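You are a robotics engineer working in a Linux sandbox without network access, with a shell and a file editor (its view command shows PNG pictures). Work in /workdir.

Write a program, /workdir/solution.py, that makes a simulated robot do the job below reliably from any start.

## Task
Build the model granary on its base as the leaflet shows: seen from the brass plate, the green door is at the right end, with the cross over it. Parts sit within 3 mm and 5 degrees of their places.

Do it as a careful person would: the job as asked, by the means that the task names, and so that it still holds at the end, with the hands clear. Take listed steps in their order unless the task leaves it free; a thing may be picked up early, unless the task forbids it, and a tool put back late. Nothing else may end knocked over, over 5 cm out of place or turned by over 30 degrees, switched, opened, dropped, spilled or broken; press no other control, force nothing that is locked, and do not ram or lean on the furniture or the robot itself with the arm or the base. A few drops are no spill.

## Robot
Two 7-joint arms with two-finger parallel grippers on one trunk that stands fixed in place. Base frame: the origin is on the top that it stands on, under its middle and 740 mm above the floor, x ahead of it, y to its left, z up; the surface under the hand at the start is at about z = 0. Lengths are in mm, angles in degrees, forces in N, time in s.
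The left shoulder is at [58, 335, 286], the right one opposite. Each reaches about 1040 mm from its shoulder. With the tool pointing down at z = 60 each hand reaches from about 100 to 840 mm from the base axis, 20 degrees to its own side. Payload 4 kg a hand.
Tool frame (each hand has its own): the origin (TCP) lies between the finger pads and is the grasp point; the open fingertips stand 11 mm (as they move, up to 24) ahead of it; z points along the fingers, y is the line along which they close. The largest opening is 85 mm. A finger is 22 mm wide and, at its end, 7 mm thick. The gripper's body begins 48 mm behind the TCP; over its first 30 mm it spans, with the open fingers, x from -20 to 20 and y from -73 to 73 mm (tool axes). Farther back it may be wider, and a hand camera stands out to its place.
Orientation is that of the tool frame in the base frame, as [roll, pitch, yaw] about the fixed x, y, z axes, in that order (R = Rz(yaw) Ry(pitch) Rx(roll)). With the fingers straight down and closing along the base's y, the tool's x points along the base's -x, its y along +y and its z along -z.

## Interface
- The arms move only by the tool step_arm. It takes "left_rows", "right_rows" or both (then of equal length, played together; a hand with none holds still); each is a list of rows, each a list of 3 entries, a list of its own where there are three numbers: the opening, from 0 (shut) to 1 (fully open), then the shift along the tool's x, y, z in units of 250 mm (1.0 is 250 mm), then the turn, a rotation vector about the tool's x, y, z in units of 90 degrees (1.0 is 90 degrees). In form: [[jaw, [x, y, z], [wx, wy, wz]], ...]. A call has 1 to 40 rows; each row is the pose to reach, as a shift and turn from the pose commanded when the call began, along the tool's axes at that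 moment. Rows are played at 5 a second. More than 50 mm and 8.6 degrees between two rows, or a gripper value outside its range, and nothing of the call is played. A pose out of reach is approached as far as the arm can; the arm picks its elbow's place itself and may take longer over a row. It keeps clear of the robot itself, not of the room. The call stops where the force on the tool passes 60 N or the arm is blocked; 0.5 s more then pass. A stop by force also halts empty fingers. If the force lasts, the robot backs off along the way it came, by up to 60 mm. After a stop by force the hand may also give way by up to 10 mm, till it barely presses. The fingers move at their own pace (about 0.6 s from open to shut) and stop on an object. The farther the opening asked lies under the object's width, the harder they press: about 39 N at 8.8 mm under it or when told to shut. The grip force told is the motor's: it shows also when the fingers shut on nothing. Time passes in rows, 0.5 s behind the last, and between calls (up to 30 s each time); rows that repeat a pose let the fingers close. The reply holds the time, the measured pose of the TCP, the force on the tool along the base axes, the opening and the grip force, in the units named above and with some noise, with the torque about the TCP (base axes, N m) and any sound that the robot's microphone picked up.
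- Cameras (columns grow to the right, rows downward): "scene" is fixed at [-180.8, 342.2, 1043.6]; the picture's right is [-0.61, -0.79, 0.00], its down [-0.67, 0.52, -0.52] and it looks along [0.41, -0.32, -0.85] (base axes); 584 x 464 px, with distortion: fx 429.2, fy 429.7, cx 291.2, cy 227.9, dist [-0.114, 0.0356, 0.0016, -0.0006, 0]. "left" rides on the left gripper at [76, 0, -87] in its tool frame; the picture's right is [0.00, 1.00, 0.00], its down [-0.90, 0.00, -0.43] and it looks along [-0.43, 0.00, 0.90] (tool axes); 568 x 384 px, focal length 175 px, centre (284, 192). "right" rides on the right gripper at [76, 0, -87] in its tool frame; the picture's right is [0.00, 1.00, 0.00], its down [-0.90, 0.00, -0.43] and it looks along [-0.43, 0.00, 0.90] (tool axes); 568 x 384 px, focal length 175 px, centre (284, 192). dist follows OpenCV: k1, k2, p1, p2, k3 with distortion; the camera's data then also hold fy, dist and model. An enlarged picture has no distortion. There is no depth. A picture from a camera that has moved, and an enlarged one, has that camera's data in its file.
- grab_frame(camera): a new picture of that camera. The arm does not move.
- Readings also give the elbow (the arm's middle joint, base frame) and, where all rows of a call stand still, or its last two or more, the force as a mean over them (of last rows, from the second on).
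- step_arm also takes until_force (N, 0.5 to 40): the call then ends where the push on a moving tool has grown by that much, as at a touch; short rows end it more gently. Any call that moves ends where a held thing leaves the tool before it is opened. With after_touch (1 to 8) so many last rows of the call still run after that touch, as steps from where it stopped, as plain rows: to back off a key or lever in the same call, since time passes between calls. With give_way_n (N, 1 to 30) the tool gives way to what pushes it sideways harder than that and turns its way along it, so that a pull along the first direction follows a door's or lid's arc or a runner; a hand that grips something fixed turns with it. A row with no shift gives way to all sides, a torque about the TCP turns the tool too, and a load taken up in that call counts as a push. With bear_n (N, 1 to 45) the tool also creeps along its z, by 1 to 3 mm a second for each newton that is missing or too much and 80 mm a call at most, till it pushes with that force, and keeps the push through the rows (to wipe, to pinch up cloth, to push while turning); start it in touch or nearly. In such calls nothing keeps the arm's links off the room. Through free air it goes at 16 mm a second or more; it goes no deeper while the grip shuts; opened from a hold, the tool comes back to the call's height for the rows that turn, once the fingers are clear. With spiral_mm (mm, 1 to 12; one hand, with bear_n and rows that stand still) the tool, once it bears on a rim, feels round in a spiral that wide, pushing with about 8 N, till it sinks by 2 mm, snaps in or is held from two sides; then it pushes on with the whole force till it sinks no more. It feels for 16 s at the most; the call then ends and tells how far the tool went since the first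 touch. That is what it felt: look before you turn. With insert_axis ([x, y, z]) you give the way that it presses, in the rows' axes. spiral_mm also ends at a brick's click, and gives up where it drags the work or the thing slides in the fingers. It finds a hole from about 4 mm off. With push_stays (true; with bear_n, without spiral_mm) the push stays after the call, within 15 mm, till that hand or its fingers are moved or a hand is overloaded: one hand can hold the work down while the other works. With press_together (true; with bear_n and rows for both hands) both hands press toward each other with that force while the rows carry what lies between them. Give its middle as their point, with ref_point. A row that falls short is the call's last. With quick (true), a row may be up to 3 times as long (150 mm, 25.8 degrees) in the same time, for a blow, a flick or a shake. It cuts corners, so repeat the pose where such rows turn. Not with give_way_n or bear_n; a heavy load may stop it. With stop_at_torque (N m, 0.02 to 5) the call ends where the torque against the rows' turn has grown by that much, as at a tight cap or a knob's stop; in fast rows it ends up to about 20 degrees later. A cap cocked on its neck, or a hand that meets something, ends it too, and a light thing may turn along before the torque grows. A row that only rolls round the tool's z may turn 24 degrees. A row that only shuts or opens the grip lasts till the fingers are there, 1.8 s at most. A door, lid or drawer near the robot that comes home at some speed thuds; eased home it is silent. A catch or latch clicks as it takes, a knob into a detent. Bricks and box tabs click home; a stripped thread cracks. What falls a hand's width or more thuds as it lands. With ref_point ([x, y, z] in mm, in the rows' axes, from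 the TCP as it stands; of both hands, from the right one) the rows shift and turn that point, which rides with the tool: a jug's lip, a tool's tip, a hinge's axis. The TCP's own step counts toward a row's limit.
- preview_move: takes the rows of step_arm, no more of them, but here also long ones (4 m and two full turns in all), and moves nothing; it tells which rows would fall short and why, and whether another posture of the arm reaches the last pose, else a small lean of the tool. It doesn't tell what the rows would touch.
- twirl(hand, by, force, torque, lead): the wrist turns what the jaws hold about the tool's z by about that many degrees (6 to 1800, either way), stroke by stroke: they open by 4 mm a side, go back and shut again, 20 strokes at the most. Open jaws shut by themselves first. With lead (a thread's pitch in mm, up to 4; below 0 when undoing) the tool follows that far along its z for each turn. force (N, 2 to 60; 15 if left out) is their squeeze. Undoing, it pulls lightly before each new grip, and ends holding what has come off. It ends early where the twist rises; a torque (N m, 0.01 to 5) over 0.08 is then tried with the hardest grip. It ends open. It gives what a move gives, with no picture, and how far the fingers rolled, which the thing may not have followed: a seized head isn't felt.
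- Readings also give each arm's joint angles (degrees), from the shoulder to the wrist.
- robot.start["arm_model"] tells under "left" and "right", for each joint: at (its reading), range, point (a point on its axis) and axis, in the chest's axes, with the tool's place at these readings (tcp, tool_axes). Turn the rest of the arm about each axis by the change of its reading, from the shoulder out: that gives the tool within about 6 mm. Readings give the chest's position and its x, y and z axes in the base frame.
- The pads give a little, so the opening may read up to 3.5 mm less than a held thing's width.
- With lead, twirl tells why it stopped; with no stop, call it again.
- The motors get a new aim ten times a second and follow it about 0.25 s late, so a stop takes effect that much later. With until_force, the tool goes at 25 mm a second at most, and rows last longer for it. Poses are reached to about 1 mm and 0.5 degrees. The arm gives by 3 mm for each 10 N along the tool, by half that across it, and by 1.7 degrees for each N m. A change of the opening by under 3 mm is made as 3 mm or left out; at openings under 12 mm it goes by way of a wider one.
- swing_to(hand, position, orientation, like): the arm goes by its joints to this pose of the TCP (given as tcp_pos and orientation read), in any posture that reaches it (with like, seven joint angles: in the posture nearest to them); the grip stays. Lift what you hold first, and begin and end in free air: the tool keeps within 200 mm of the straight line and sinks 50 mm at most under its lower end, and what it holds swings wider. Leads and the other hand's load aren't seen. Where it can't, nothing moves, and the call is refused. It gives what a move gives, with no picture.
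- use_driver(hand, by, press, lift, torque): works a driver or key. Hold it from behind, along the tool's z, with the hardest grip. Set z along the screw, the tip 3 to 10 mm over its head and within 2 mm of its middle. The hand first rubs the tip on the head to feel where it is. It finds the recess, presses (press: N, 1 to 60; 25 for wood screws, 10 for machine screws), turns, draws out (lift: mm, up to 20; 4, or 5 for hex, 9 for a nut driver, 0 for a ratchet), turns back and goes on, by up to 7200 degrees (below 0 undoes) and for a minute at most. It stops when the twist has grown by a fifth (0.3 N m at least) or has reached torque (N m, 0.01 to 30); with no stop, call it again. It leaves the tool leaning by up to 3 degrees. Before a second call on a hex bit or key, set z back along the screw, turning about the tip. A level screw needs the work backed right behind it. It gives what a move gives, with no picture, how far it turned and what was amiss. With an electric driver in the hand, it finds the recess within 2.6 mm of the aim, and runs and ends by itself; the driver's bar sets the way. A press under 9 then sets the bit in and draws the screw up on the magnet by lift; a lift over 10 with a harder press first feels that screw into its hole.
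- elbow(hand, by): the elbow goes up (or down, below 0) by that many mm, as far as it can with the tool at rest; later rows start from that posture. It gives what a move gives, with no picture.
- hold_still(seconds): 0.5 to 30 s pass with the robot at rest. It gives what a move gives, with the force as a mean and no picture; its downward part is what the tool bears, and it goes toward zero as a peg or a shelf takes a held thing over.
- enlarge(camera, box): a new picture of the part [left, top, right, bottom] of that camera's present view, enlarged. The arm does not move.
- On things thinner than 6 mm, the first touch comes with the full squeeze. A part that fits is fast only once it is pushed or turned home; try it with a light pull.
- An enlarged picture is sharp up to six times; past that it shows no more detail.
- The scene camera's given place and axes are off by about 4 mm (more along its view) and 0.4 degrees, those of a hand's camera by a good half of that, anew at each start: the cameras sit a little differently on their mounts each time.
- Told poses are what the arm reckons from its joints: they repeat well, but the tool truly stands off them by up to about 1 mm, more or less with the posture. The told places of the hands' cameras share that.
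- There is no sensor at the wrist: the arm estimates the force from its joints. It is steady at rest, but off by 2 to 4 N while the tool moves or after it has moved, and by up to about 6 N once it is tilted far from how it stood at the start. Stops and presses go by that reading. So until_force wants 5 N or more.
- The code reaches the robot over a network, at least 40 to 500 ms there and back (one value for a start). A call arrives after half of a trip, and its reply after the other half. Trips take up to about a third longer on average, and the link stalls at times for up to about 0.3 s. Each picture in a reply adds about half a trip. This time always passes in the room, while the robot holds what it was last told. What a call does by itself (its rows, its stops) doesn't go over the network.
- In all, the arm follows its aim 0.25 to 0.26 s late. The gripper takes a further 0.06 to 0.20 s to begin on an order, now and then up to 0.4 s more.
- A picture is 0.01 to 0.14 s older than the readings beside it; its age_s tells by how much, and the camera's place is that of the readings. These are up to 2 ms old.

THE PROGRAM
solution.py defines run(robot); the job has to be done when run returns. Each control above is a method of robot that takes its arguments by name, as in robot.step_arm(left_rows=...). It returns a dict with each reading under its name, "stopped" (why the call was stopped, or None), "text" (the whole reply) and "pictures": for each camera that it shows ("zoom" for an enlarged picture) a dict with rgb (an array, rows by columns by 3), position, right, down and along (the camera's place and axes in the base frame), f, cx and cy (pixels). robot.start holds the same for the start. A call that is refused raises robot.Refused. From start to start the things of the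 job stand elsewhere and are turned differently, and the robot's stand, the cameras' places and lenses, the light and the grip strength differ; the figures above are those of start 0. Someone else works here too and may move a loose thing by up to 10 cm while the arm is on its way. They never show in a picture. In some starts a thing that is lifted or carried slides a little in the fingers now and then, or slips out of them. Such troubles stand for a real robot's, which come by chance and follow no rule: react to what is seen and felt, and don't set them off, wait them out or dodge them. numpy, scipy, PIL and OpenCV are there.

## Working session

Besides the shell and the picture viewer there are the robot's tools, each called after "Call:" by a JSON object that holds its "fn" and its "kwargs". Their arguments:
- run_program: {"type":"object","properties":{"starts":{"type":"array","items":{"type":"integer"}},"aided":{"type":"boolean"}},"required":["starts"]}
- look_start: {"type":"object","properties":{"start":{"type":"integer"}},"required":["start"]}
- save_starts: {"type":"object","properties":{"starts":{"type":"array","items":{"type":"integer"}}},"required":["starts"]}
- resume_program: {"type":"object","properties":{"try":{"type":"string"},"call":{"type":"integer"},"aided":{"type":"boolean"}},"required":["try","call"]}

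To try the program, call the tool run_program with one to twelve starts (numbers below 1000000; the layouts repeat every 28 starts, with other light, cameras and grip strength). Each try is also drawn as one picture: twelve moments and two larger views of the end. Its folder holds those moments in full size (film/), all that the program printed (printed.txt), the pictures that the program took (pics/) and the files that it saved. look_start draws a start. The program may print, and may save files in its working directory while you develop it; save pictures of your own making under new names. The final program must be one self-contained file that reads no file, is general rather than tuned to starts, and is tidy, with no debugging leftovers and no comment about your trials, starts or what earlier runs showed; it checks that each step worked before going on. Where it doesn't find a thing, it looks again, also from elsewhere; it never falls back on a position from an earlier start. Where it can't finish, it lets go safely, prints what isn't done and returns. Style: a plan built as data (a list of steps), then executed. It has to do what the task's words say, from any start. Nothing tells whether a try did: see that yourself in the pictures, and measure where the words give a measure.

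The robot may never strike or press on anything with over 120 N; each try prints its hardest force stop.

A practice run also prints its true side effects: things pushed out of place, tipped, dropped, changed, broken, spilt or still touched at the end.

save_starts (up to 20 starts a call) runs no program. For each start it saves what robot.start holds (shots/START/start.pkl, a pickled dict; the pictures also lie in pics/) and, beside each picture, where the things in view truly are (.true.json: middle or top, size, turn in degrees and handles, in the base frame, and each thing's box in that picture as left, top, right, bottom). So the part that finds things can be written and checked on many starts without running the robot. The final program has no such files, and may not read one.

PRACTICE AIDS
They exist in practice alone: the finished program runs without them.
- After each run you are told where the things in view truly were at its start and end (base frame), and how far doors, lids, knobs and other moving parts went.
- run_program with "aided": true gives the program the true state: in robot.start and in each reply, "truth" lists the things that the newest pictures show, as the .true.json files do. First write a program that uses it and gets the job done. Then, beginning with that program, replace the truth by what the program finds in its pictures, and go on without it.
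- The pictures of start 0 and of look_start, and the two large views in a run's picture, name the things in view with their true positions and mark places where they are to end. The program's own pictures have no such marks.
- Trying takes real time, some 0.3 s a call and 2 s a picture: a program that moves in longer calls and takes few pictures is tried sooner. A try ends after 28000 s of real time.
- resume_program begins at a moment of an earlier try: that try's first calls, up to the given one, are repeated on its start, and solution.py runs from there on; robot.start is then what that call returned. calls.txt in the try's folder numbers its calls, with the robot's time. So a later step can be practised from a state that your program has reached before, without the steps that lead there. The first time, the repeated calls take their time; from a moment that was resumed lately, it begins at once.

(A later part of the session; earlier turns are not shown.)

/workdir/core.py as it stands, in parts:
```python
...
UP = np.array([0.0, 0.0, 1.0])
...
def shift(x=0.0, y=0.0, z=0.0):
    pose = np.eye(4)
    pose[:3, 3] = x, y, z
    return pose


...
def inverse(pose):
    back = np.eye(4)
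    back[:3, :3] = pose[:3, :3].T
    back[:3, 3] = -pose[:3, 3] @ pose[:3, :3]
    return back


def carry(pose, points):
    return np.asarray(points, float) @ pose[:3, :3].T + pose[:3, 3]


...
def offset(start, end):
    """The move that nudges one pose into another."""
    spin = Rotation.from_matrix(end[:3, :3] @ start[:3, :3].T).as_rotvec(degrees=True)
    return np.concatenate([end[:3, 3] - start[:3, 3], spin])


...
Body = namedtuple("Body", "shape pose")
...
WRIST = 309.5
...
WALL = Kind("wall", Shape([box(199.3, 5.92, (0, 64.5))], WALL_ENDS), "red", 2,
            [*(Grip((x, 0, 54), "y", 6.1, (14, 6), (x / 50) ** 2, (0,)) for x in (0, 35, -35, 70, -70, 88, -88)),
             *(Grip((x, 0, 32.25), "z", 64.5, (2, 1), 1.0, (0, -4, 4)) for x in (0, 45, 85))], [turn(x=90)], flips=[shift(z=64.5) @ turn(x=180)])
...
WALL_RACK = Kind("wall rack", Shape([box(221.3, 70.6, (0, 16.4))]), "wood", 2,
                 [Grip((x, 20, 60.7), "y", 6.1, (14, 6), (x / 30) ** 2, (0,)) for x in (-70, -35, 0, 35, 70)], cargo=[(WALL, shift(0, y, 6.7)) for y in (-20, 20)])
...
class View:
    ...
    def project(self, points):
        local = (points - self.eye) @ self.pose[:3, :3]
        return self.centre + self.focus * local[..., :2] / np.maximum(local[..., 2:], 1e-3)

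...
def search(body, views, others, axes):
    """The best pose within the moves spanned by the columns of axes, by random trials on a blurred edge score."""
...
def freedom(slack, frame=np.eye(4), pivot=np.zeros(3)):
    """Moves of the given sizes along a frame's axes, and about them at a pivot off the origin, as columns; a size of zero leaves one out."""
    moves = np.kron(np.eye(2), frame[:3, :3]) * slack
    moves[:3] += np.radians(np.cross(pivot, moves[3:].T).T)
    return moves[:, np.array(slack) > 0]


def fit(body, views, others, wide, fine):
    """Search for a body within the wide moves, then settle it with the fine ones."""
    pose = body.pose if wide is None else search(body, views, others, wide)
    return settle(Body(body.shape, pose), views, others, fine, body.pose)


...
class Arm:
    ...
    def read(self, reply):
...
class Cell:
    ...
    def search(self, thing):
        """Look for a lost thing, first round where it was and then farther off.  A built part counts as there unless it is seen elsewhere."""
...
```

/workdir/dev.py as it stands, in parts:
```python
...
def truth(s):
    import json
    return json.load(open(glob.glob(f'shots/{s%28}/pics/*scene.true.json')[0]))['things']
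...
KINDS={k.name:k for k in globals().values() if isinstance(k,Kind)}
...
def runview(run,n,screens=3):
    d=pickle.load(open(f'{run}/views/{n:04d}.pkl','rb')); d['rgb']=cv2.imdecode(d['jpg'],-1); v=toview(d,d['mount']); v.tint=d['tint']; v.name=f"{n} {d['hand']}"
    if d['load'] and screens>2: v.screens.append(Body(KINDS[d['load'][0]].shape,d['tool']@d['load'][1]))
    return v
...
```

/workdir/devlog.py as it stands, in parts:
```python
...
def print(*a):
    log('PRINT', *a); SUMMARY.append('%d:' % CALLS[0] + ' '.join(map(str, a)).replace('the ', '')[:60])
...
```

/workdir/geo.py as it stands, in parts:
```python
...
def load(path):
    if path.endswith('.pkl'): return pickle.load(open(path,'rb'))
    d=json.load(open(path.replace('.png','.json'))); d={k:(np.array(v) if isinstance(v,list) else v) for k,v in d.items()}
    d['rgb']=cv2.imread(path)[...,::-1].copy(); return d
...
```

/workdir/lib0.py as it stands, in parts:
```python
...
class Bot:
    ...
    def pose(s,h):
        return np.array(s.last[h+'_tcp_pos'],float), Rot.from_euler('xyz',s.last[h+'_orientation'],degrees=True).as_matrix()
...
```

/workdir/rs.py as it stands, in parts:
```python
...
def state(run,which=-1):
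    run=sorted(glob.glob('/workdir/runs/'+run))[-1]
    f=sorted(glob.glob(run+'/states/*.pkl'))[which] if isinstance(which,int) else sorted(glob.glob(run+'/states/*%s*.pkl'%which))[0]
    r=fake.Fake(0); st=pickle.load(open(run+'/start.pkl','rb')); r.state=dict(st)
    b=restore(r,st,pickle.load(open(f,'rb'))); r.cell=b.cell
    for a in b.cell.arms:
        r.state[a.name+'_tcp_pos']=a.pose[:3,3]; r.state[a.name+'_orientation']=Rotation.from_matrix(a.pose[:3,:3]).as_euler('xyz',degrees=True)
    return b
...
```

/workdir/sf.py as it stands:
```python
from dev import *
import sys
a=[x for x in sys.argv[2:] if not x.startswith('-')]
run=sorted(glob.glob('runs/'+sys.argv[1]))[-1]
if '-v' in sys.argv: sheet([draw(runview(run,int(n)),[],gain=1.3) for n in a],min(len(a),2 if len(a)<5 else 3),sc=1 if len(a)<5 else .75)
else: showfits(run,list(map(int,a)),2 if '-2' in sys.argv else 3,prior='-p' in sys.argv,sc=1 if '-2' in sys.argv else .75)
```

View /workdir/v/a.png

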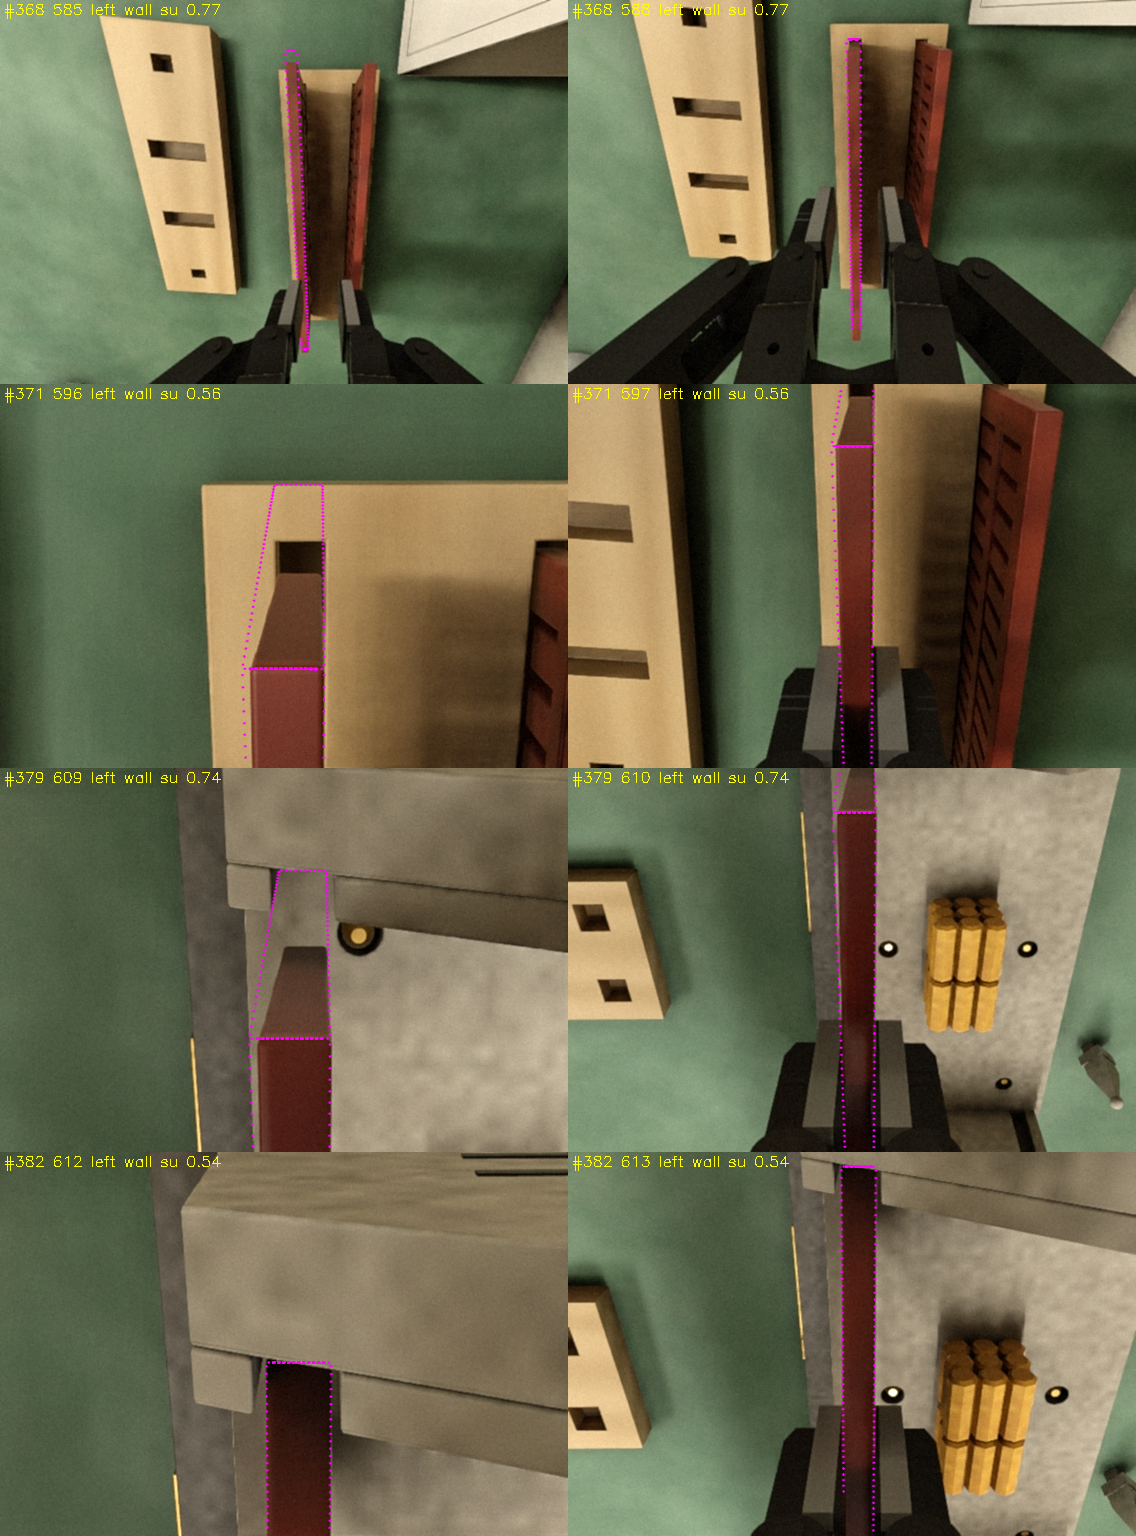

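```bash
cd /workdir && cat rf.py rw.py dev.py | head -90
```

```text
"replay the saved 'measure' fits of runs"
from dev import *
import sys
for run in sorted(glob.glob('runs/'+sys.argv[1])):
    F=pickle.load(open(f'{run}/fits.pkl','rb'))
    for i,f in enumerate(F):
        if f['who'] not in('measure','<listcomp>') or f['screens'][0]<3: continue
        V=[runview(run,n,k) for n,k in zip(f['views'],f['screens'])]
        if len(V[0].screens)<3: continue
        ld=pickle.load(open(f"{run}/views/{f['views'][0]:04d}.pkl",'rb'))['load'][0]
        if len(sys.argv)>2 and ld not in sys.argv[2:]: continue
        r=fit(Body(KINDS[f['kind']].shape,f['prior']),V,[Body(KINDS[a].shape,b) for a,b in f['others']],f['wide'],f['fine'])
        d=offset(f['pose'],r.pose); m=offset(f['prior'],r.pose)
        if np.abs(d).max()>.5 or np.abs(m[:3]).max()>2 or r.count<40 or r.support<.55: print(run[5:],i,ld,'/',f['kind'],'old',offset(f['prior'],f['pose'])[[0,1,2,5]].round(1),'%.2f'%f['support'],'new',m[[0,1,2,5]].round(1),'%.2f'%r.support,r.count)
"replay sight_whole"
from dev import *
import sys,types
for run in sorted(glob.glob('runs/'+sys.argv[1])):
    F=pickle.load(open(f'{run}/fits.pkl','rb')); G={}
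    for i,f in enumerate(F):
        if f['who'] in('sight_whole','measure_load') and f['kind']!='wall': G.setdefault(f['views'][0],[]).append(f)
    for n,g in G.items():
        old=g[0]
        for f,lead in zip(g[1:],(.06,.1,.2,.2)):
            if f['support']>old['support']+(lead if old['support']>=.4 else lead/2): old=f
        if g[0]['support']>.75: continue
        d=pickle.load(open(f"{run}/views/{n:04d}.pkl",'rb')); v=runview(run,n,2)
        arm=types.SimpleNamespace(load=Thing(KINDS[g[0]['kind']],None),pose=d['before'],held=inverse(d['before'])@g[0]['prior'],photograph=lambda p:v)
        r,_=Hands.sight_whole(None,arm); k=arm.load.kind
        D=apart(nearest_alike(k,r.pose,old['pose']),old['pose'])
        if D[0]>1 or D[1]>2 or r.support<.45: print(run[5:],n,k.name,'%.2f old %.2f'%(g[0]['support'],old['support']),np.round(apart(g[0]['prior'],old['pose'])),'new %.2f'%r.support,np.round(apart(g[0]['prior'],r.pose)))
from core import *
import pickle, glob, os
from scipy.optimize import least_squares
np.set_printoptions(precision=2,suppress=True,linewidth=160)
def loadview(f,mount=np.eye(4)):
    d=pickle.load(open(f,'rb')); P=d['pose']
    v=View(dict(rgb=d['rgb'],right=P[:3,0],down=P[:3,1],along=P[:3,2],position=P[:3,3],f=d['focus'],cx=d['centre'][0]+.5,cy=d['centre'][1]+.5),mount,[Body(s,d['tool']) for s in gripper(d['width'])])
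    v.told=P; v.tool=d['tool']; v.name=f.split('/')[-1][:-4]; v.d=d; return v
def draw(v,bodies,sc=1,others=(),col=(255,0,255),gain=1.0):
    im=cv2.resize(v.rgb,None,fx=sc,fy=sc,interpolation=cv2.INTER_CUBIC) if sc!=1 else v.rgb.copy()
    if gain!=1: im=np.clip(im*float(gain),0,255).astype(np.uint8)
    for b in bodies:
        P,_=edge_points(b,v,[o for o in bodies if o is not b]+list(others),5.0/sc)
        for u in v.project(P): cv2.circle(im,tuple(np.round(((u+.5)*sc-.5)*8).astype(int)),5,col,-1,cv2.LINE_AA,3)
    cv2.putText(im,getattr(v,'name',''),(3,14),0,.5,(255,255,0),1)
    return im
def sheet(ims,n,out='v/a.png',sc=1):
    ims=list(ims)
    while len(ims)%n: ims.append(ims[0]*0)
    im=np.vstack([np.hstack(ims[i:i+n]) for i in range(0,len(ims),n)])
    if sc!=1: im=cv2.resize(im,None,fx=sc,fy=sc,interpolation=cv2.INTER_AREA)
    cv2.imwrite(out,im[...,::-1])
def vray(v,u,w): return unit(v.pose[:3,:3]@np.array([(u-v.centre[0])/v.focus,(w-v.centre[1])/v.focus,1]))
def vonz(v,u,w,z): d=vray(v,u,w); return v.eye+d*(z-v.eye[2])/d[2]
def vtri(*obs):
    A=np.zeros((3,3)); b=np.zeros(3)
    for v,u,w in obs:
        d=vray(v,u,w); M=np.eye(3)-np.outer(d,d); A+=M; b+=M@v.eye
    return np.linalg.solve(A,b)
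def ba(fn,par,pose,views,slack=(1,1,0,0,0,1),mount=None,fixed=(),reaches=(10,6,4,3),pervis=0.4,others=()):
    """fit shape parameters, pose, (mount) and a small offset per camera pose"""
    par=dict(par); keys=[k for k in par if k not in fixed]; ax=freedom(slack,pose)
    groups=sorted({tuple(v.tool[:3,3].round(0)) for v in views}); gi=[groups.index(tuple(v.tool[:3,3].round(0))) for v in views]
    base=[v.told if mount is not None else v.pose.copy() for v in views]
    x0=np.concatenate([[par[k] for k in keys],np.zeros(ax.shape[1]),np.zeros(6),np.zeros(3*len(groups))]); x=x0.copy()
    n1=len(keys); n2=n1+ax.shape[1]; cache={}
    def state(x):
        key=tuple(x[:n1])
        if key not in cache: cache[key]=fn(**{**par,**dict(zip(keys,x[:n1]))})
        M=nudge(np.eye(4),x[n2:n2+6]) if mount is not None else np.eye(4)
        for v,b,g in zip(views,base,gi):
            v.pose=shift(*x[n2+6+3*g:n2+9+3*g])@b@M; v.eye=v.pose[:3,3]
        return Body(cache[key],nudge(pose,ax@x[n1:n2])),M
    for reach in reaches:
        body,_=state(x); meas=[]
        for v in views:
            t=trace(body,v,list(others),reach,9.0)
            if t is None: meas.append(None); continue
            o,m=nearest_edges(t); k=m>.3
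            meas.append((t.pixels[k]+t.normals[k]*o[k,None],t.points[k],np.sqrt(m[k]),t.normals[k]))
        def res(x):
            body,_=state(x); E=carry(body.pose,body.shape.edges[:,:2]); out=[]
            for v,m in zip(views,meas):
                if m is None or not len(m[0]): continue
                px,P,w,nr=m; d=E[:,1]-E[:,0]; Q=v.project(E); dq=unit(Q[:,1]-Q[:,0])
                t=np.clip(((P[:,None]-E[:,0])*d).sum(2)/(d*d).sum(1),0,1)
                dist=np.linalg.norm(P[:,None]-E[:,0]-t[...,None]*d,axis=2)+5*np.abs(nr@dq.T)
                e=dist.argmin(1); n=dq[e]@np.array([[0,1],[-1,0.]]); n*=np.sign((n*nr).sum(1))[:,None]
                out.append(((px-Q[e,0])*n).sum(1)*w)
```

```bash
cd /workdir && cat > t73.py <<'E'
"wall picks from the rack: lengthwise move, and the support from several starts"
from dev import *
import sys
for g in sys.argv[1:]:
  for run in sorted(glob.glob('runs/'+g)):
    F=pickle.load(open(f'{run}/fits.pkl','rb'))
    for i,f in enumerate(F):
        if f['who'] not in('measure','<listcomp>') or f['kind']!='wall' or abs(f['prior'][2,3]-6.7)>.1: continue
        V=[runview(run,n,k) for n,k in zip(f['views'],f['screens'])]; O=[Body(KINDS[a].shape,b) for a,b in f['others']]
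        lx=lambda p:(inverse(f['prior'])@p)[0,3]
        R=[fit(Body(WALL.shape,f['pose']@shift(x-lx(f['pose']))),V,O,None,f['fine']) for x in (-6,-3,0,3,6)]
        rack=[o for o in O if o.shape is WALL_RACK.shape][0]
        r=fit(rack,V,[o for o in O if o is not rack]+[Body(WALL.shape,f['prior'])],freedom((5,5,2,0,0,3)),freedom((3,3,1.5,0,0,5)))
        rp=r.pose@inverse(rack.pose)@f['prior']
        print(run[5:],i,'got %.1f %.2f'%(lx(f['pose']),f['support']),'|',' '.join(dict.fromkeys('%.0f:%.2f'%(lx(r_.pose),r_.support) for r_ in R)),'| rack',(inverse(f['prior'])@rp)[:3,3].round(1),'%.2f'%r.support,'wall-rack',(inverse(rp)@f['pose'])[:3,3].round(1))
E
export OMP_NUM_THREADS=1; python3 t73.py '035_*'
```

```text
035_start44 326 got -0.2 0.87 | -5:0.68 -2:0.77 -0:0.87 -0:0.86 4:0.64 | rack [ 0.1 -0.4 -0.2] 0.90 wall-rack [-0.2  0.2 -0.3]
035_start44 340 got -0.4 0.89 | -6:0.64 -3:0.69 -0:0.89 6:0.63 | rack [ 0.2 -0.6 -0.5] 0.96 wall-rack [-0.6  0.2  0.1]
035_start45 367 got -0.3 0.81 | -6:0.68 -3:0.70 -0:0.82 2:0.67 6:0.67 | rack [ 0.2 -0.5 -0.5] 0.87 wall-rack [-0.5  0.3 -0.4]
035_start45 381 got -0.1 0.78 | -6:0.70 -2:0.71 -0:0.78 0:0.70 7:0.65 | rack [ 0.7 -0.3  0.1] 0.94 wall-rack [-0.8  0.  -0.2]
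035_start46 290 got 0.8 0.86 | -6:0.70 -2:0.70 1:0.86 7:0.68 | rack [0.5 0.5 0.1] 0.92 wall-rack [ 0.2  0.1 -0.7]
035_start46 304 got 0.5 0.90 | -7:0.64 -2:0.70 0:0.90 3:0.71 | rack [ 0.8  0.6 -0.1] 0.95 wall-rack [-0.4 -0.   0.6]
035_start47 340 got 0.8 0.89 | -6:0.64 -1:0.77 -0:0.79 1:0.89 4:0.69 | rack [ 1.2  0.8 -0.2] 0.93 wall-rack [-0.5 -0.1 -0.2]
035_start47 354 got 0.2 0.81 | -6:0.61 -2:0.62 0:0.80 3:0.64 4:0.64 | rack [ 0.9  0.9 -0.3] 0.94 wall-rack [-0.6 -0.   1.3]
035_start48 242 got -0.0 0.83 | -4:0.54 -0:0.82 -0:0.83 3:0.73 7:0.57 | rack [-0.7  0.8 -0.5] 0.89 wall-rack [ 0.6 -0.4  0.1]
035_start48 256 got -0.3 0.79 | -3:0.65 -0:0.79 3:0.68 6:0.53 | rack [-0.6  0.6 -0.5] 0.94 wall-rack [ 0.3  0.  -0. ]
035_start49 349 got 0.6 0.89 | -7:0.65 -3:0.72 1:0.89 5:0.65 | rack [ 0.7 -0.1 -0.2] 0.77 wall-rack [-0.1 -0.3 -0.1]
035_start49 363 got 0.5 0.82 | -6:0.65 -2:0.72 0:0.82 1:0.83 5:0.62 | rack [ 0.6 -0.1  0.1] 0.88 wall-rack [-0.1 -0.1  0.5]
035_start50 403 got 1.3 0.76 | -7:0.63 -2:0.56 1:0.76 3:0.50 5:0.47 | rack [1.7 0.8 0.2] 0.71 wall-rack [-0.4  0.  -1.6]
035_start51 356 got -1.7 0.84 | -7:0.70 -2:0.84 0:0.72 6:0.69 | rack [-0.8 -0.5 -0.6] 0.93 wall-rack [-0.8  0.2  0.1]
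035_start51 370 got -1.4 0.86 | -6:0.74 -1:0.86 -1:0.76 5:0.64 | rack [-0.8 -0.6 -0.5] 0.96 wall-rack [-0.6  0.  -0.1]
035_start53 368 got 5.0 0.77 | -6:0.63 0:0.69 0:0.80 4:0.75 5:0.77 | rack [-0.3  0.6 -0.7] 0.87 wall-rack [ 5.3 -0.4  0.6]
035_start53 435 got -0.0 0.77 | -5:0.62 -2:0.70 -0:0.77 4:0.73 5:0.75 | rack [-0.6  0.7 -0.3] 0.91 wall-rack [ 0.5 -0.3 -0.4]
035_start54 425 got 1.1 0.86 | -7:0.72 -2:0.71 1:0.86 1:0.85 5:0.63 | rack [ 1.1 -0.1  0.3] 0.92 wall-rack [-0.  -0.3 -0.6]
035_start54 439 got 1.0 0.86 | -7:0.71 -4:0.68 1:0.86 7:0.67 | rack [ 1.4 -0.3  0.5] 0.93 wall-rack [-0.4 -0.2 -0.4]
035_start55 316 got -0.2 0.89 | -5:0.73 -0:0.89 5:0.68 | rack [ 0.2  0.5 -0.8] 0.94 wall-rack [-0.4 -0.   0.1]
035_start55 330 got -0.0 0.83 | -6:0.67 -0:0.83 0:0.83 6:0.62 | rack [-0.3  0.4 -0.4] 0.91 wall-rack [ 0.2 -0.  -0.4]
```

```bash
cd /workdir && cat > t74.py <<'E'
"how near elbow / wrist / camera come to the table's rims"
from rs import *
import re
for run in sorted(sum((glob.glob('runs/'+g) for g in sys.argv[1:] if g[0]!='-'),[])):
    b=state(run[5:],-1); c=b.cell; T=open(run+'/replies.txt').read().split('\n#'); R=[]
    for t in T:
        n=int(re.match(r'#?(\d+)',t).group(1))
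        for a in ('left','right'):
            g=lambda k: (m:=re.search(a+'_'+k+r': \[(.*?)\]',t)) and np.array(list(map(float,m.group(1).split(','))))
            e,p,o=g('elbow'),g('tcp_pos'),g('orientation')
            if e is None: continue
            P=shift(*p); P[:3,:3]=Rotation.from_euler('xyz',o,degrees=True).as_matrix()
            R.append((n,a,np.array([e,carry(P,-WRIST*UP),p])[:,:2]@c.outward.T-c.rims,e,g('joint angles')))
    print(run[5:],'bounds',(c.bounds-c.rims).round())
    for k in range(4):
        if c.bounds[k]-c.rims[k]<100:
            for j,nm in enumerate(('elbow','wrist')):
                r=max(R,key=lambda r:r[2][j,k])
                if r[2][j,k]>-60: print('   side',k,nm,'%.0f'%r[2][j,k],r[0],r[1],r[3].round(),r[4].round())
E
python3 t74.py '035_*'
```

```text
035_start44 bounds [ 55. 400.  55. -25.]
   side 0 wrist -18 443 left [ 88. 342. 706.] [-14.   4.  13.  99.  -1.  90.   2.]
035_start45 bounds [ 55. 400.  55. -25.]
   side 0 wrist -60 664 left [ 37. 339. 706.] [  8.  -4.  26. 102.   2.  81.  -2.]
035_start46 bounds [ 55. 400.  55. -25.]
   side 0 wrist -46 85 left [ 37. 338. 706.] [  7.  -4.  16. 102.   1.  81.  -1.]
035_start47 bounds [ 55. 400.  55. -25.]
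   side 0 wrist -53 353 left [ 68. 340. 706.] [-26.   1.  12. 130. -72.  88. -42.]
035_start48 bounds [400.  55. -25.  55.]
035_start49 bounds [400.  55. -25.  55.]
   side 1 wrist -58 704 right [  33. -327.  706.] [-20.  -4.  29. 102.   2.  82.  -2.]
   side 3 wrist -44 37 left [116. 413. 695.] [-53.  14.  19.  87.  -4.  89. -75.]
035_start50 bounds [ 55. 400.  55. -25.]
   side 0 elbow -44 58 left [ 26. 347. 705.] [ 18.  -5.   2. 104.   0.  76. -80.]
   side 3 elbow -56 561 left [299. 388. 627.] [-12.  36. -64. 126. -42. -13. -23.]
035_start51 bounds [ 55. 400.  55. -25.]
   side 0 wrist -45 413 left [ 36. 338. 706.] [  5.  -4.  24. 102.   1.  81.  -1.]
035_start52 bounds [-25.  55. 400.  55.]
035_start53 bounds [400.  55. -25.  55.]
035_start54 bounds [ 55. 400.  55. -25.]
035_start55 bounds [ 55. 400.  55. -25.]
```

View /workdir/runs/035_start50/film.png

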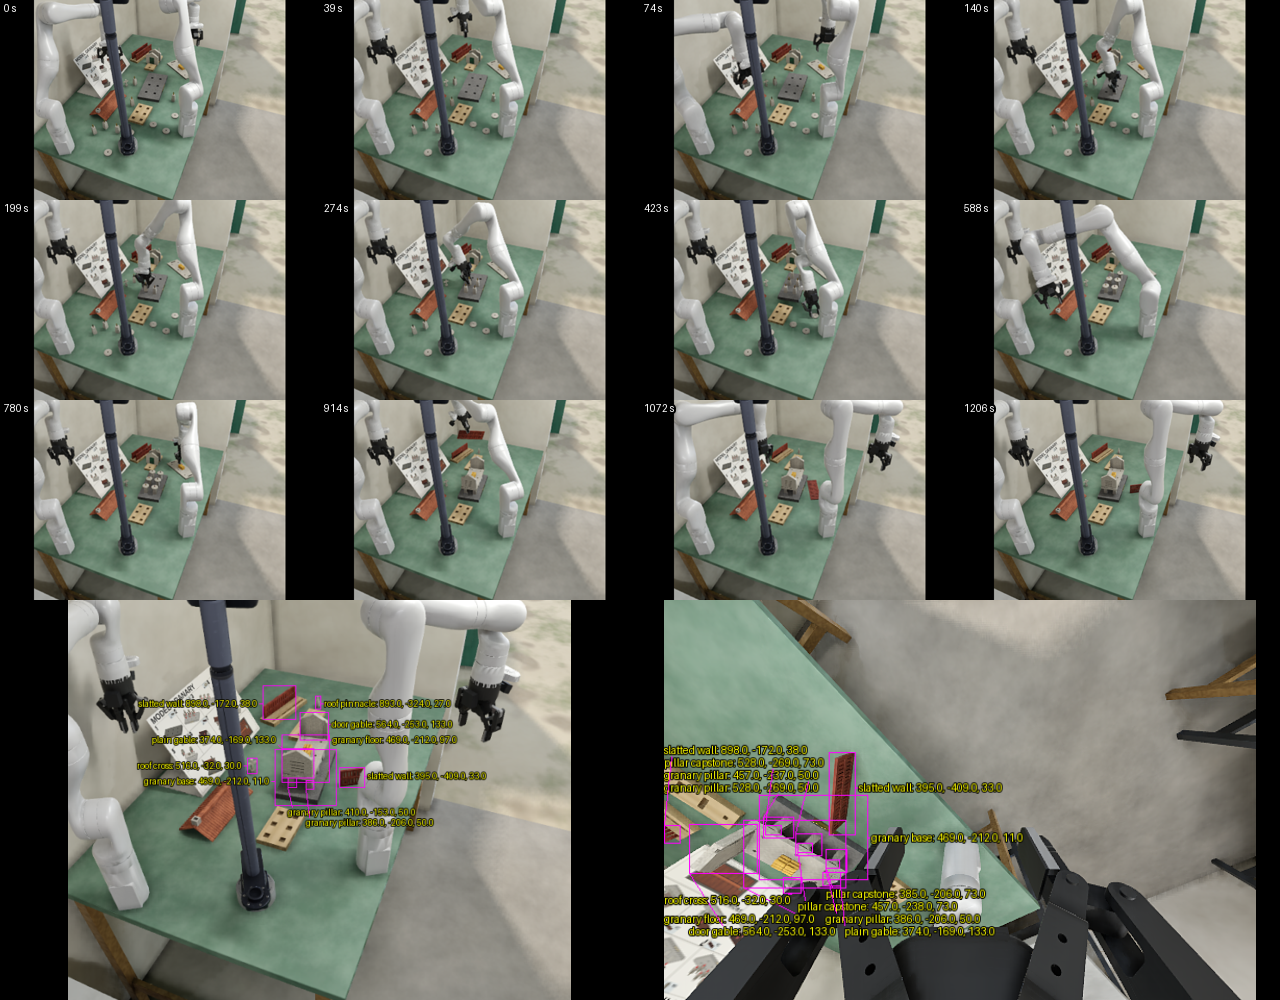

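```bash
cd /workdir && cat >> t74.py <<'E'
    if '-l' in sys.argv:
        k=int(np.argmin(c.bounds-c.rims))
        for r in R:
            if r[2][0,k]>-150: print(r[0],r[1],r[2][:,k].round(),r[3].round(),r[4].round())
E
python3 t74.py 035_start50 -l | uniq -f1 | head -50; awk '{n=substr($1,2)+0} n>=535&&n<=580' runs/035_start50/log.txt | grep -v "fit#" | cut -c1-170
```

```text
035_start50 bounds [ 55. 400.  55. -25.]
   side 0 elbow -44 58 left [ 26. 347. 705.] [ 18.  -5.   2. 104.   0.  76. -80.]
   side 3 elbow -56 561 left [299. 388. 627.] [-12.  36. -64. 126. -42. -13. -23.]
561 left [ -56. -243. -376.] [299. 388. 627.] [-12.  36. -64. 126. -42. -13. -23.]
562 left [ -89. -254. -390.] [259. 374. 654.] [-10.  30. -62. 124. -46.  -6. -24.]
[542 632s]  found capstone [279.66 -26.35  10.5 ] up [-0. -0. -1.] lost []
[542 632s] STEP capstone 6
[542 632s]  pick capstone [279.66 -26.35  10.5 ] left cost 0.0 tilt 0 width 41.9 rise 0 exit [0. 0. 1.]
[553 675s]    home_in err [-0.01 -0.45  0.87  0.08 -0.06  0.16]
[554 676s]    descend short 0.0 err [-0.11 -0.05  0.46  0.14  0.02  0.16] F [-0.1 -1.4  1. ]
[555 677s]    jaw 31.9 -> 41.6 34N F [-0.1 -1.3  1.6]
[558 679s] STEP capstone 6
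[558 679s]  hand_over capstone left [459.1  -54.94 203.97] [ 0.38 -0.8  -0.46] [-0.49  0.85 -0.21]
[561 708s]    step_arm STOP stopped in row 4 (left hand): the arm was blocked (upper arm on something outside); the commanded pose is now  []
[568 723s]  pick capstone [465.19 -67.22 196.41] right cost 0.9 tilt 78 width 41.9 rise 0 exit [ 0.49 -0.85  0.21]
[580 739s]    home_in err [ 0.17  0.06  0.33 -0.19 -0.06  0.17]
```

```bash
cd /workdir && cat > t75.py <<'E'
import sys,re
T=open('runs/%s/replies.txt'%sys.argv[1]).read().split('\n#'); a=sys.argv[4]
for t in T:
    n=int(re.match(r'#?(\d+)',t).group(1))
    if int(sys.argv[2])<=n<=int(sys.argv[3]):
        g=lambda k: (m:=re.search(a+'_'+k+r': \[(.*?)\]',t)) and [round(float(x)) for x in m.group(1).split(',')]
        print(t.split('\n')[0][:60],g('tcp_pos'),g('elbow'),g('joint angles'),g('ft_force'))
E
python3 t75.py 035_start50 556 570 left; python3 t75.py 035_start50 724 747 right | grep step_arm
```

```text
556 step_arm {'left_rows': 2} time: 678.4 [279, -26, 33] [180, 97, 615] [64, 38, 8, 112, -10, 30, -100] [0, -1, 0]
557 step_arm {'left_rows': 2} time: 679.4 [279, -26, 55] [171, 110, 627] [64, 36, 9, 111, -9, 34, -101] [0, 0, 0]
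558 enlarge {'camera': 'left', 'box': [216.48102134178671, 1 None None None None
559 preview_move {'left_rows': 9} every row is in reach None None None None
560 step_arm {'left_rows': 12} time: 706.0 [380, -51, 205] [192, 296, 684] [17, 19, -27, 121, -42, 13, -42] [-2, 0, 0]
561 step_arm {'left_rows': 5} time: 707.5 [414, -56, 210] [299, 388, 627] [-12, 36, -64, 126, -42, -13, -23] [-2, 2, 5]
562 step_arm {'left_rows': 1} time: 710.3 [407, -68, 240] [259, 374, 654] [-10, 30, -62, 124, -46, -6, -24] [-1, -2, 1]
563 preview_move {'left_rows': 9} every row is in reach None None None None
564 step_arm {'left_rows': 12} time: 714.3 [410, 154, 351] [43, 333, 706] [-11, -2, -30, 104, -11, 60, -24] [0, -1, 1]
565 step_arm {'left_rows': 6} time: 716.1 [345, 279, 352] [39, 331, 706] [-14, -2, -23, 100, -1, 82, 2] [-1, 0, -1]
566 preview_move {'left_rows': 11} every row is in reach None None None None
567 step_arm {'left_rows': 12} time: 720.1 [458, 46, 351] [73, 338, 706] [-8, 2, -28, 115, -51, 33, -4] [-1, -1, 2]
568 step_arm {'left_rows': 9} time: 722.8 [459, -55, 204] [276, 278, 643] [15, 32, -14, 131, -137, 44, 76] [-1, -2, 2]
569 step_arm {'right_rows': 1} time: 724.0 [459, -54, 205] [276, 278, 643] [15, 32, -14, 131, -137, 44, 76] [-1, -2, 2]
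570 preview_move {'right_rows': 24} every row is in reach None None None None
725 step_arm {'right_rows': 4} time: 903.8 [837, -170, 122] [443, -196, 399] [20, 75, -14, 18, 42, 78, 108] [0, -1, 0]
727 step_arm {'right_rows': 2} time: 905.0 [839, -171, 104] [445, -196, 391] [20, 76, -14, 18, 42, 76, 107] [0, 0, 2]
728 step_arm {'right_rows': 6, 'until_force': 7.0} time: 906 [839, -170, 77] [447, -197, 383] [20, 77, -14, 21, 43, 73, 105] [-1, 1, 2]
729 step_arm {'right_rows': 1} time: 908.0 [839, -170, 77] [447, -197, 383] [20, 77, -14, 21, 43, 73, 105] [-1, 1, 2]
730 step_arm {'right_rows': 3} time: 909.1 [839, -170, 90] [446, -197, 388] [20, 76, -14, 20, 42, 75, 106] [-1, 0, -1]
731 step_arm {'right_rows': 2} time: 910.1 [838, -170, 111] [444, -196, 393] [20, 76, -14, 18, 42, 77, 107] [0, 0, -2]
735 step_arm {'right_rows': 12} time: 914.0 [717, -213, 308] [375, -261, 556] [14, 50, -18, 33, 33, 94, 82] [1, -1, 0]
736 step_arm {'right_rows': 12} time: 917.0 [588, -264, 308] [330, -330, 608] [1, 40, -16, 50, 11, 100, 26] [0, -1, 3]
737 step_arm {'right_rows': 12} time: 920.0 [456, -301, 308] [290, -359, 637] [-6, 34, -4, 68, -9, 107, -22] [3, 0, 1]
738 step_arm {'right_rows': 2} time: 921.0 [457, -301, 272] [298, -360, 632] [-6, 35, -4, 72, -8, 101, -21] [1, -1, 2]
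741 step_arm {'right_rows': 4} time: 922.6 [492, -265, 257] [331, -345, 607] [-2, 40, -4, 65, -10, 102, -26] [-1, -2, 2]
745 step_arm {'right_rows': 3} time: 924.5 [492, -266, 238] [333, -346, 605] [-2, 41, -4, 68, -10, 99, -25] [0, -3, 1]
746 step_arm {'right_rows': 16, 'until_force': 7.0} time: 92 [494, -264, 233] [336, -343, 603] [-2, 41, -4, 68, -10, 98, -25] [-2, -4, 4]
```

```bash
cd /workdir && python3 sf.py 035_start50 403 407 414 430 -2
```

```text
(no output)
```

View /workdir/v/a.png

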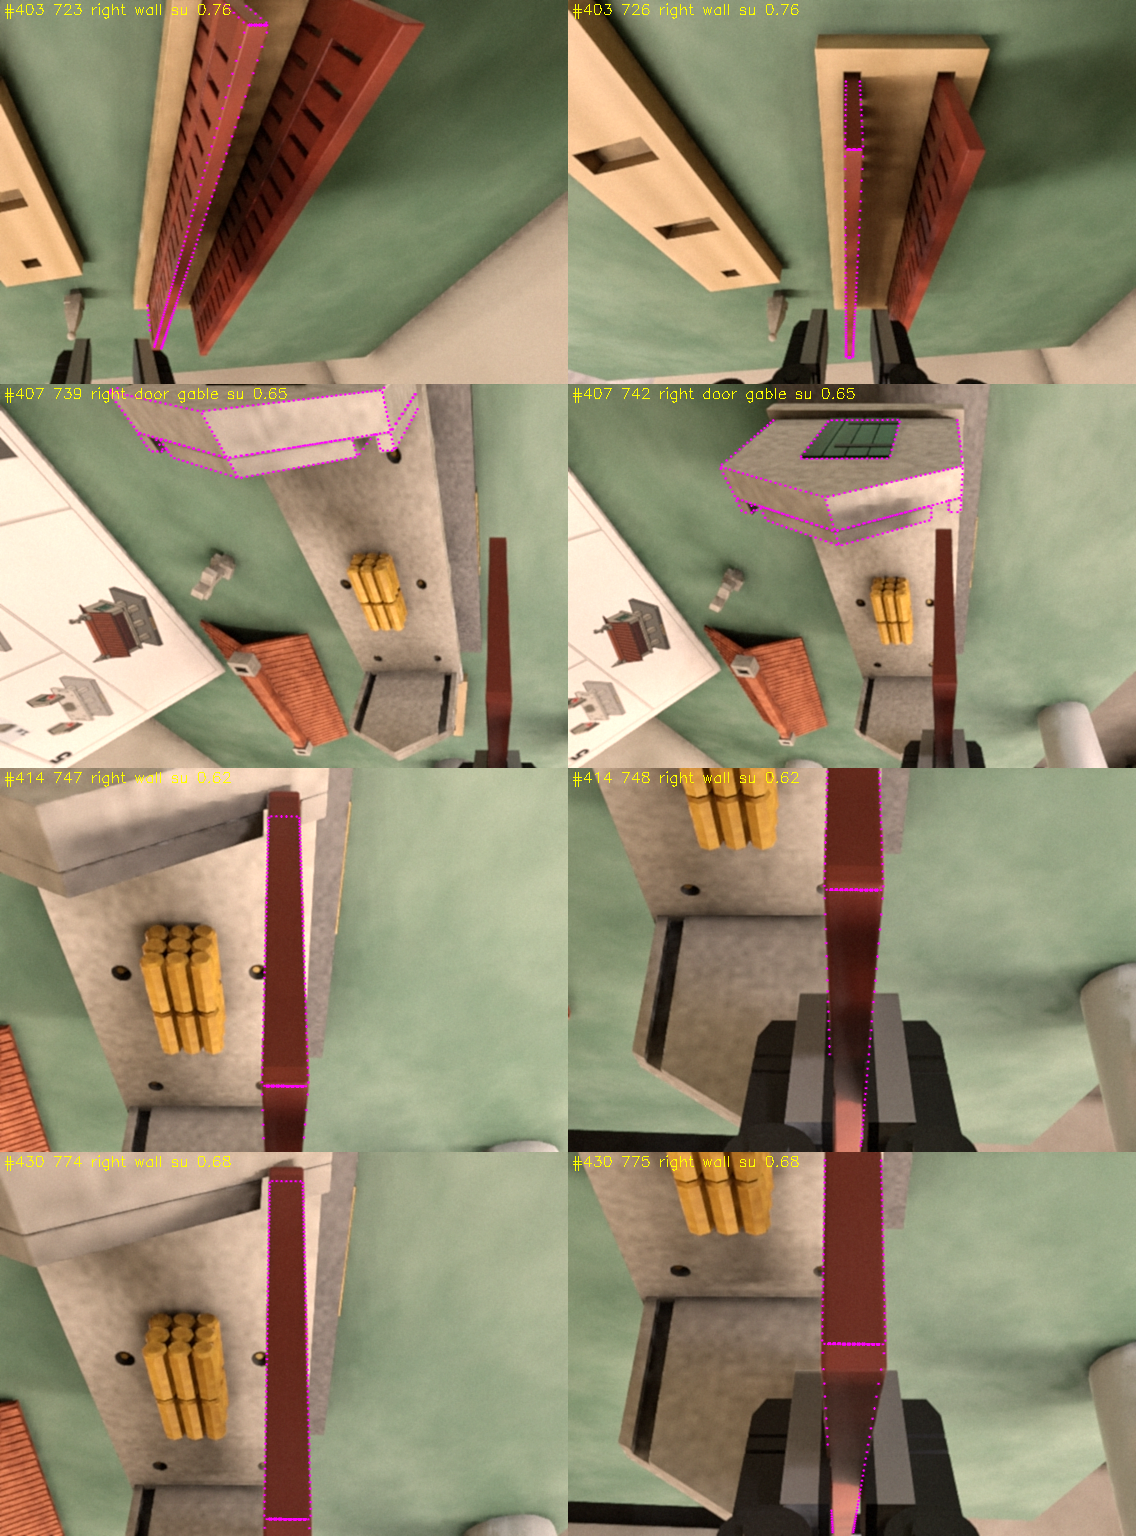

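```bash
cd /workdir && python3 sf.py 035_start50 406 411 -2; cat t62.py | head -30; grep -n "def runview" -A14 dev.py
```

```text
from dev import *
import sys
ims=[]
for a in sys.argv[1:]:
    run,n=a.split(':'); run='runs/'+run; n=int(n)
    f=[f for f in pickle.load(open(f'{run}/fits.pkl','rb')) if f['views']==[n]][0]
    v=runview(run,n,2); v.name=a; ims.append(draw(v,[Body(KINDS[f['kind']].shape,f['prior'])],gain=1.3))
sheet(ims,3,sc=.75)
108:def runview(run,n,screens=3):
109-    d=pickle.load(open(f'{run}/views/{n:04d}.pkl','rb')); d['rgb']=cv2.imdecode(d['jpg'],-1); v=toview(d,d['mount']); v.tint=d['tint']; v.name=f"{n} {d['hand']}"
110-    if d['load'] and screens>2: v.screens.append(Body(KINDS[d['load'][0]].shape,d['tool']@d['load'][1]))
111-    return v
112-def showfits(run,ids,cols=3,gain=1.3,prior=False,sc=1):
113-    F=pickle.load(open(f'{run}/fits.pkl','rb')); ims=[]
114-    for i in ids:
115-        f=F[i]
116-        for n,k in zip(f['views'],f['screens']):
117-            v=runview(run,n,k); v.name=f"#{i} {v.name} {f['kind']} su {f['support']:.2f}"
118-            ims.append(draw(v,[Body(KINDS[f['kind']].shape,f['prior' if prior else 'pose'])],others=[Body(KINDS[a].shape,b) for a,b in f['others']],gain=gain))
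119-    sheet(ims,min(cols,len(ims)),sc=sc)
```

View /workdir/v/a.png

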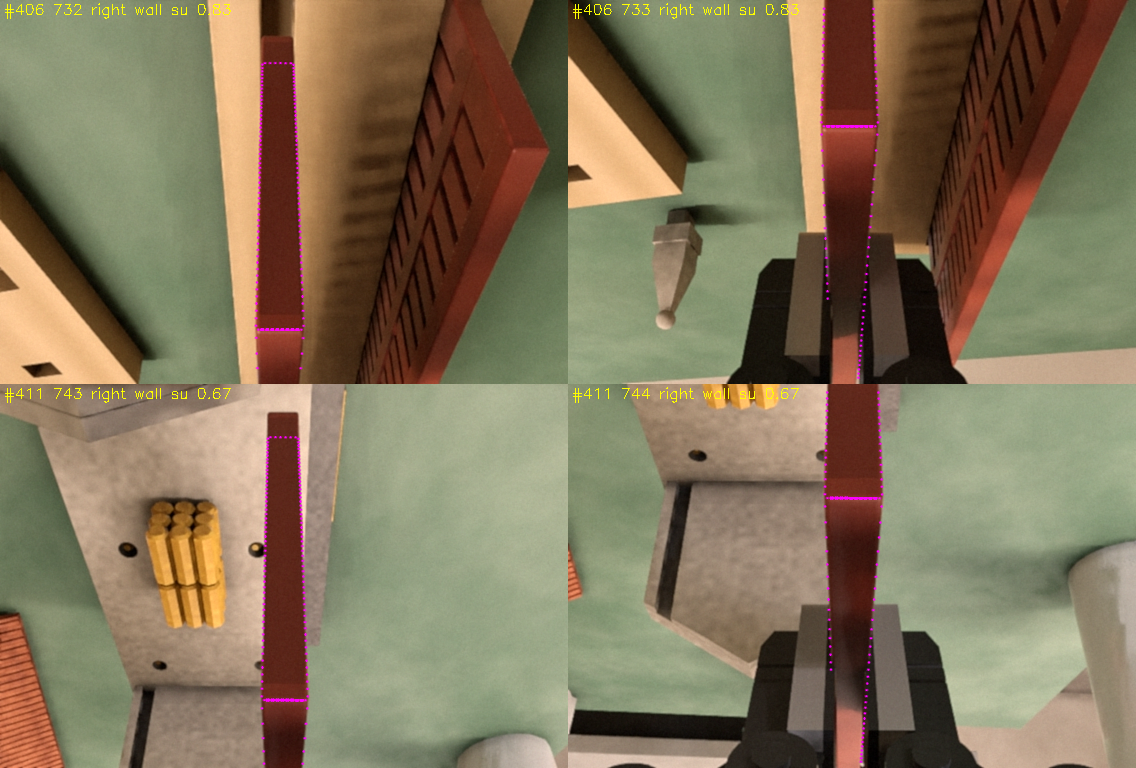

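```bash
cd /workdir && cat > t76.py <<'E'
from dev import *
run='runs/035_start50'; F=pickle.load(open(f'{run}/fits.pkl','rb'))
for i in (404,405,406):
    f=F[i]; print(i,offset(np.eye(4),inverse(F[404]['prior'])@f['pose']),f['support'])
f=F[404]; v=runview(run,732,2); P=f['prior']
print('eye in wall frame',carry(inverse(P),v.eye),v.focus)
for sx in (-1,1):
  print([v.project(carry(P,np.array([sx*99.65,0,z]))).round() for z in (0,5,10,60,64.5)])
im=v.rgb[20:350,240:320].astype(float); print(v.rgb[30:340:1,276:284].mean(1).round()[np.r_[0:40:2,275:310:2]].astype(int).tolist())
E
python3 t76.py
```

```text
404 [ 0.87 -0.19  2.25  0.01 -0.    0.14] 0.813800149103656
405 [-1.15 -0.43 -1.22 -0.07  1.92  0.06] 0.7980141356393928
406 [ 1.72 -0.23  2.41  0.02 -0.32  0.09] 0.833916384227773
eye in wall frame [-151.97   -1.44  108.08] 549.3
[array([280.,  48.]), array([280.,  62.]), array([280.,  76.]), array([282., 283.]), array([283., 310.])]
[array([274., 471.]), array([274., 480.]), array([274., 490.]), array([274., 602.]), array([274., 614.])]
[[54, 33, 16], [55, 34, 16], [59, 35, 17], [74, 38, 22], [79, 34, 20], [81, 34, 22], [73, 30, 18], [69, 29, 17], [69, 30, 17], [69, 29, 18], [69, 30, 19], [70, 30, 18], [70, 30, 19], [69, 28, 17], [70, 29, 17], [69, 29, 18], [68, 28, 16], [68, 27, 17], [69, 28, 18], [68, 28, 16], [73, 28, 19], [71, 26, 17], [72, 28, 18], [72, 27, 18], [72, 26, 16], [81, 31, 19], [83, 31, 19], [82, 30, 18], [84, 31, 19], [83, 31, 19], [84, 32, 20], [86, 30, 19], [109, 46, 33], [127, 61, 48], [128, 62, 48], [122, 52, 38], [118, 51, 36], [117, 49, 35]]
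```

```bash
cd /workdir && python3 - <<'E'
import pickle,glob,collections
D=collections.defaultdict(collections.Counter)
for f in glob.glob('runs/035_*/truth.pkl'):
    for n,t in pickle.load(open(f,'rb')):
        D[t.get('name') or t.get('what')][str(t.get('size'))]+=1
for k,v in D.items(): print(k,v.most_common(3))
print(t)
E
```

```text
granary base [('[270.0, 141.0, 22.0]', 10300)]
granary pillar [('[22.0, 22.0, 77.0]', 61800)]
pillar capstone [('[42.0, 40.0, 11.0]', 58710)]
granary floor [('[232.0, 100.0, 37.0]', 10300)]
door gable [('[16.0, 94.0, 104.0]', 10300)]
plain gable [('[16.0, 94.0, 104.0]', 10300)]
roof cross [('[16.0, 34.0, 60.0]', 3090)]
{'name': 'roof cross', 'centre': [538.0, -134.0, 30.0], 'size': [16.0, 34.0, 60.0], 'yaw': 164.0, 'tilt': 0, 'foot_top_z': [0.0, 60.0]}
```

```bash
cd /workdir && grep -l "slatted" -r shots runs --include=*.json | head -3; grep -h -o "slatted wall[^}]*" -r shots runs --include=*.json | tr -d '\n ' | head -c 400; ls runs/035_start50; grep -l -a slatted runs/*/truth.pkl | head
```

```text
calls.txt
film
film.png
fits.pkl
log.txt
pics
printed.txt
replies.txt
solution.py
start.pkl
states
truth.pkl
views
runs/034_start1/truth.pkl
```

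```bash
cd /workdir && python3 - <<'E'
import pickle,glob,collections
D=collections.defaultdict(collections.Counter)
for f in glob.glob('runs/0[23]*/truth.pkl'):
    for n,t in pickle.load(open(f,'rb')):
        if t['name'] in ('slatted wall','granary roof','roof pinnacle'): D[t['name']][str(t.get('size'))+str(t.get('foot_top_z'))]+=1
for k,v in D.items(): print(k,v.most_common(4))
E
```

```text
roof pinnacle [('[16.0, 16.0, 54.0][0.0, 54.0]', 295)]
slatted wall [('[200.0, 6.0, 66.0][0.0, 21.0]', 144), ('[200.0, 6.0, 66.0][91.0, 157.0]', 126), ('[200.0, 6.0, 66.0][10.0, 45.0]', 58), ('[200.0, 6.0, 66.0][12.0, 78.0]', 39)]
granary roof [('[244.0, 120.0, 58.0][0.0, 58.0]', 229)]
```

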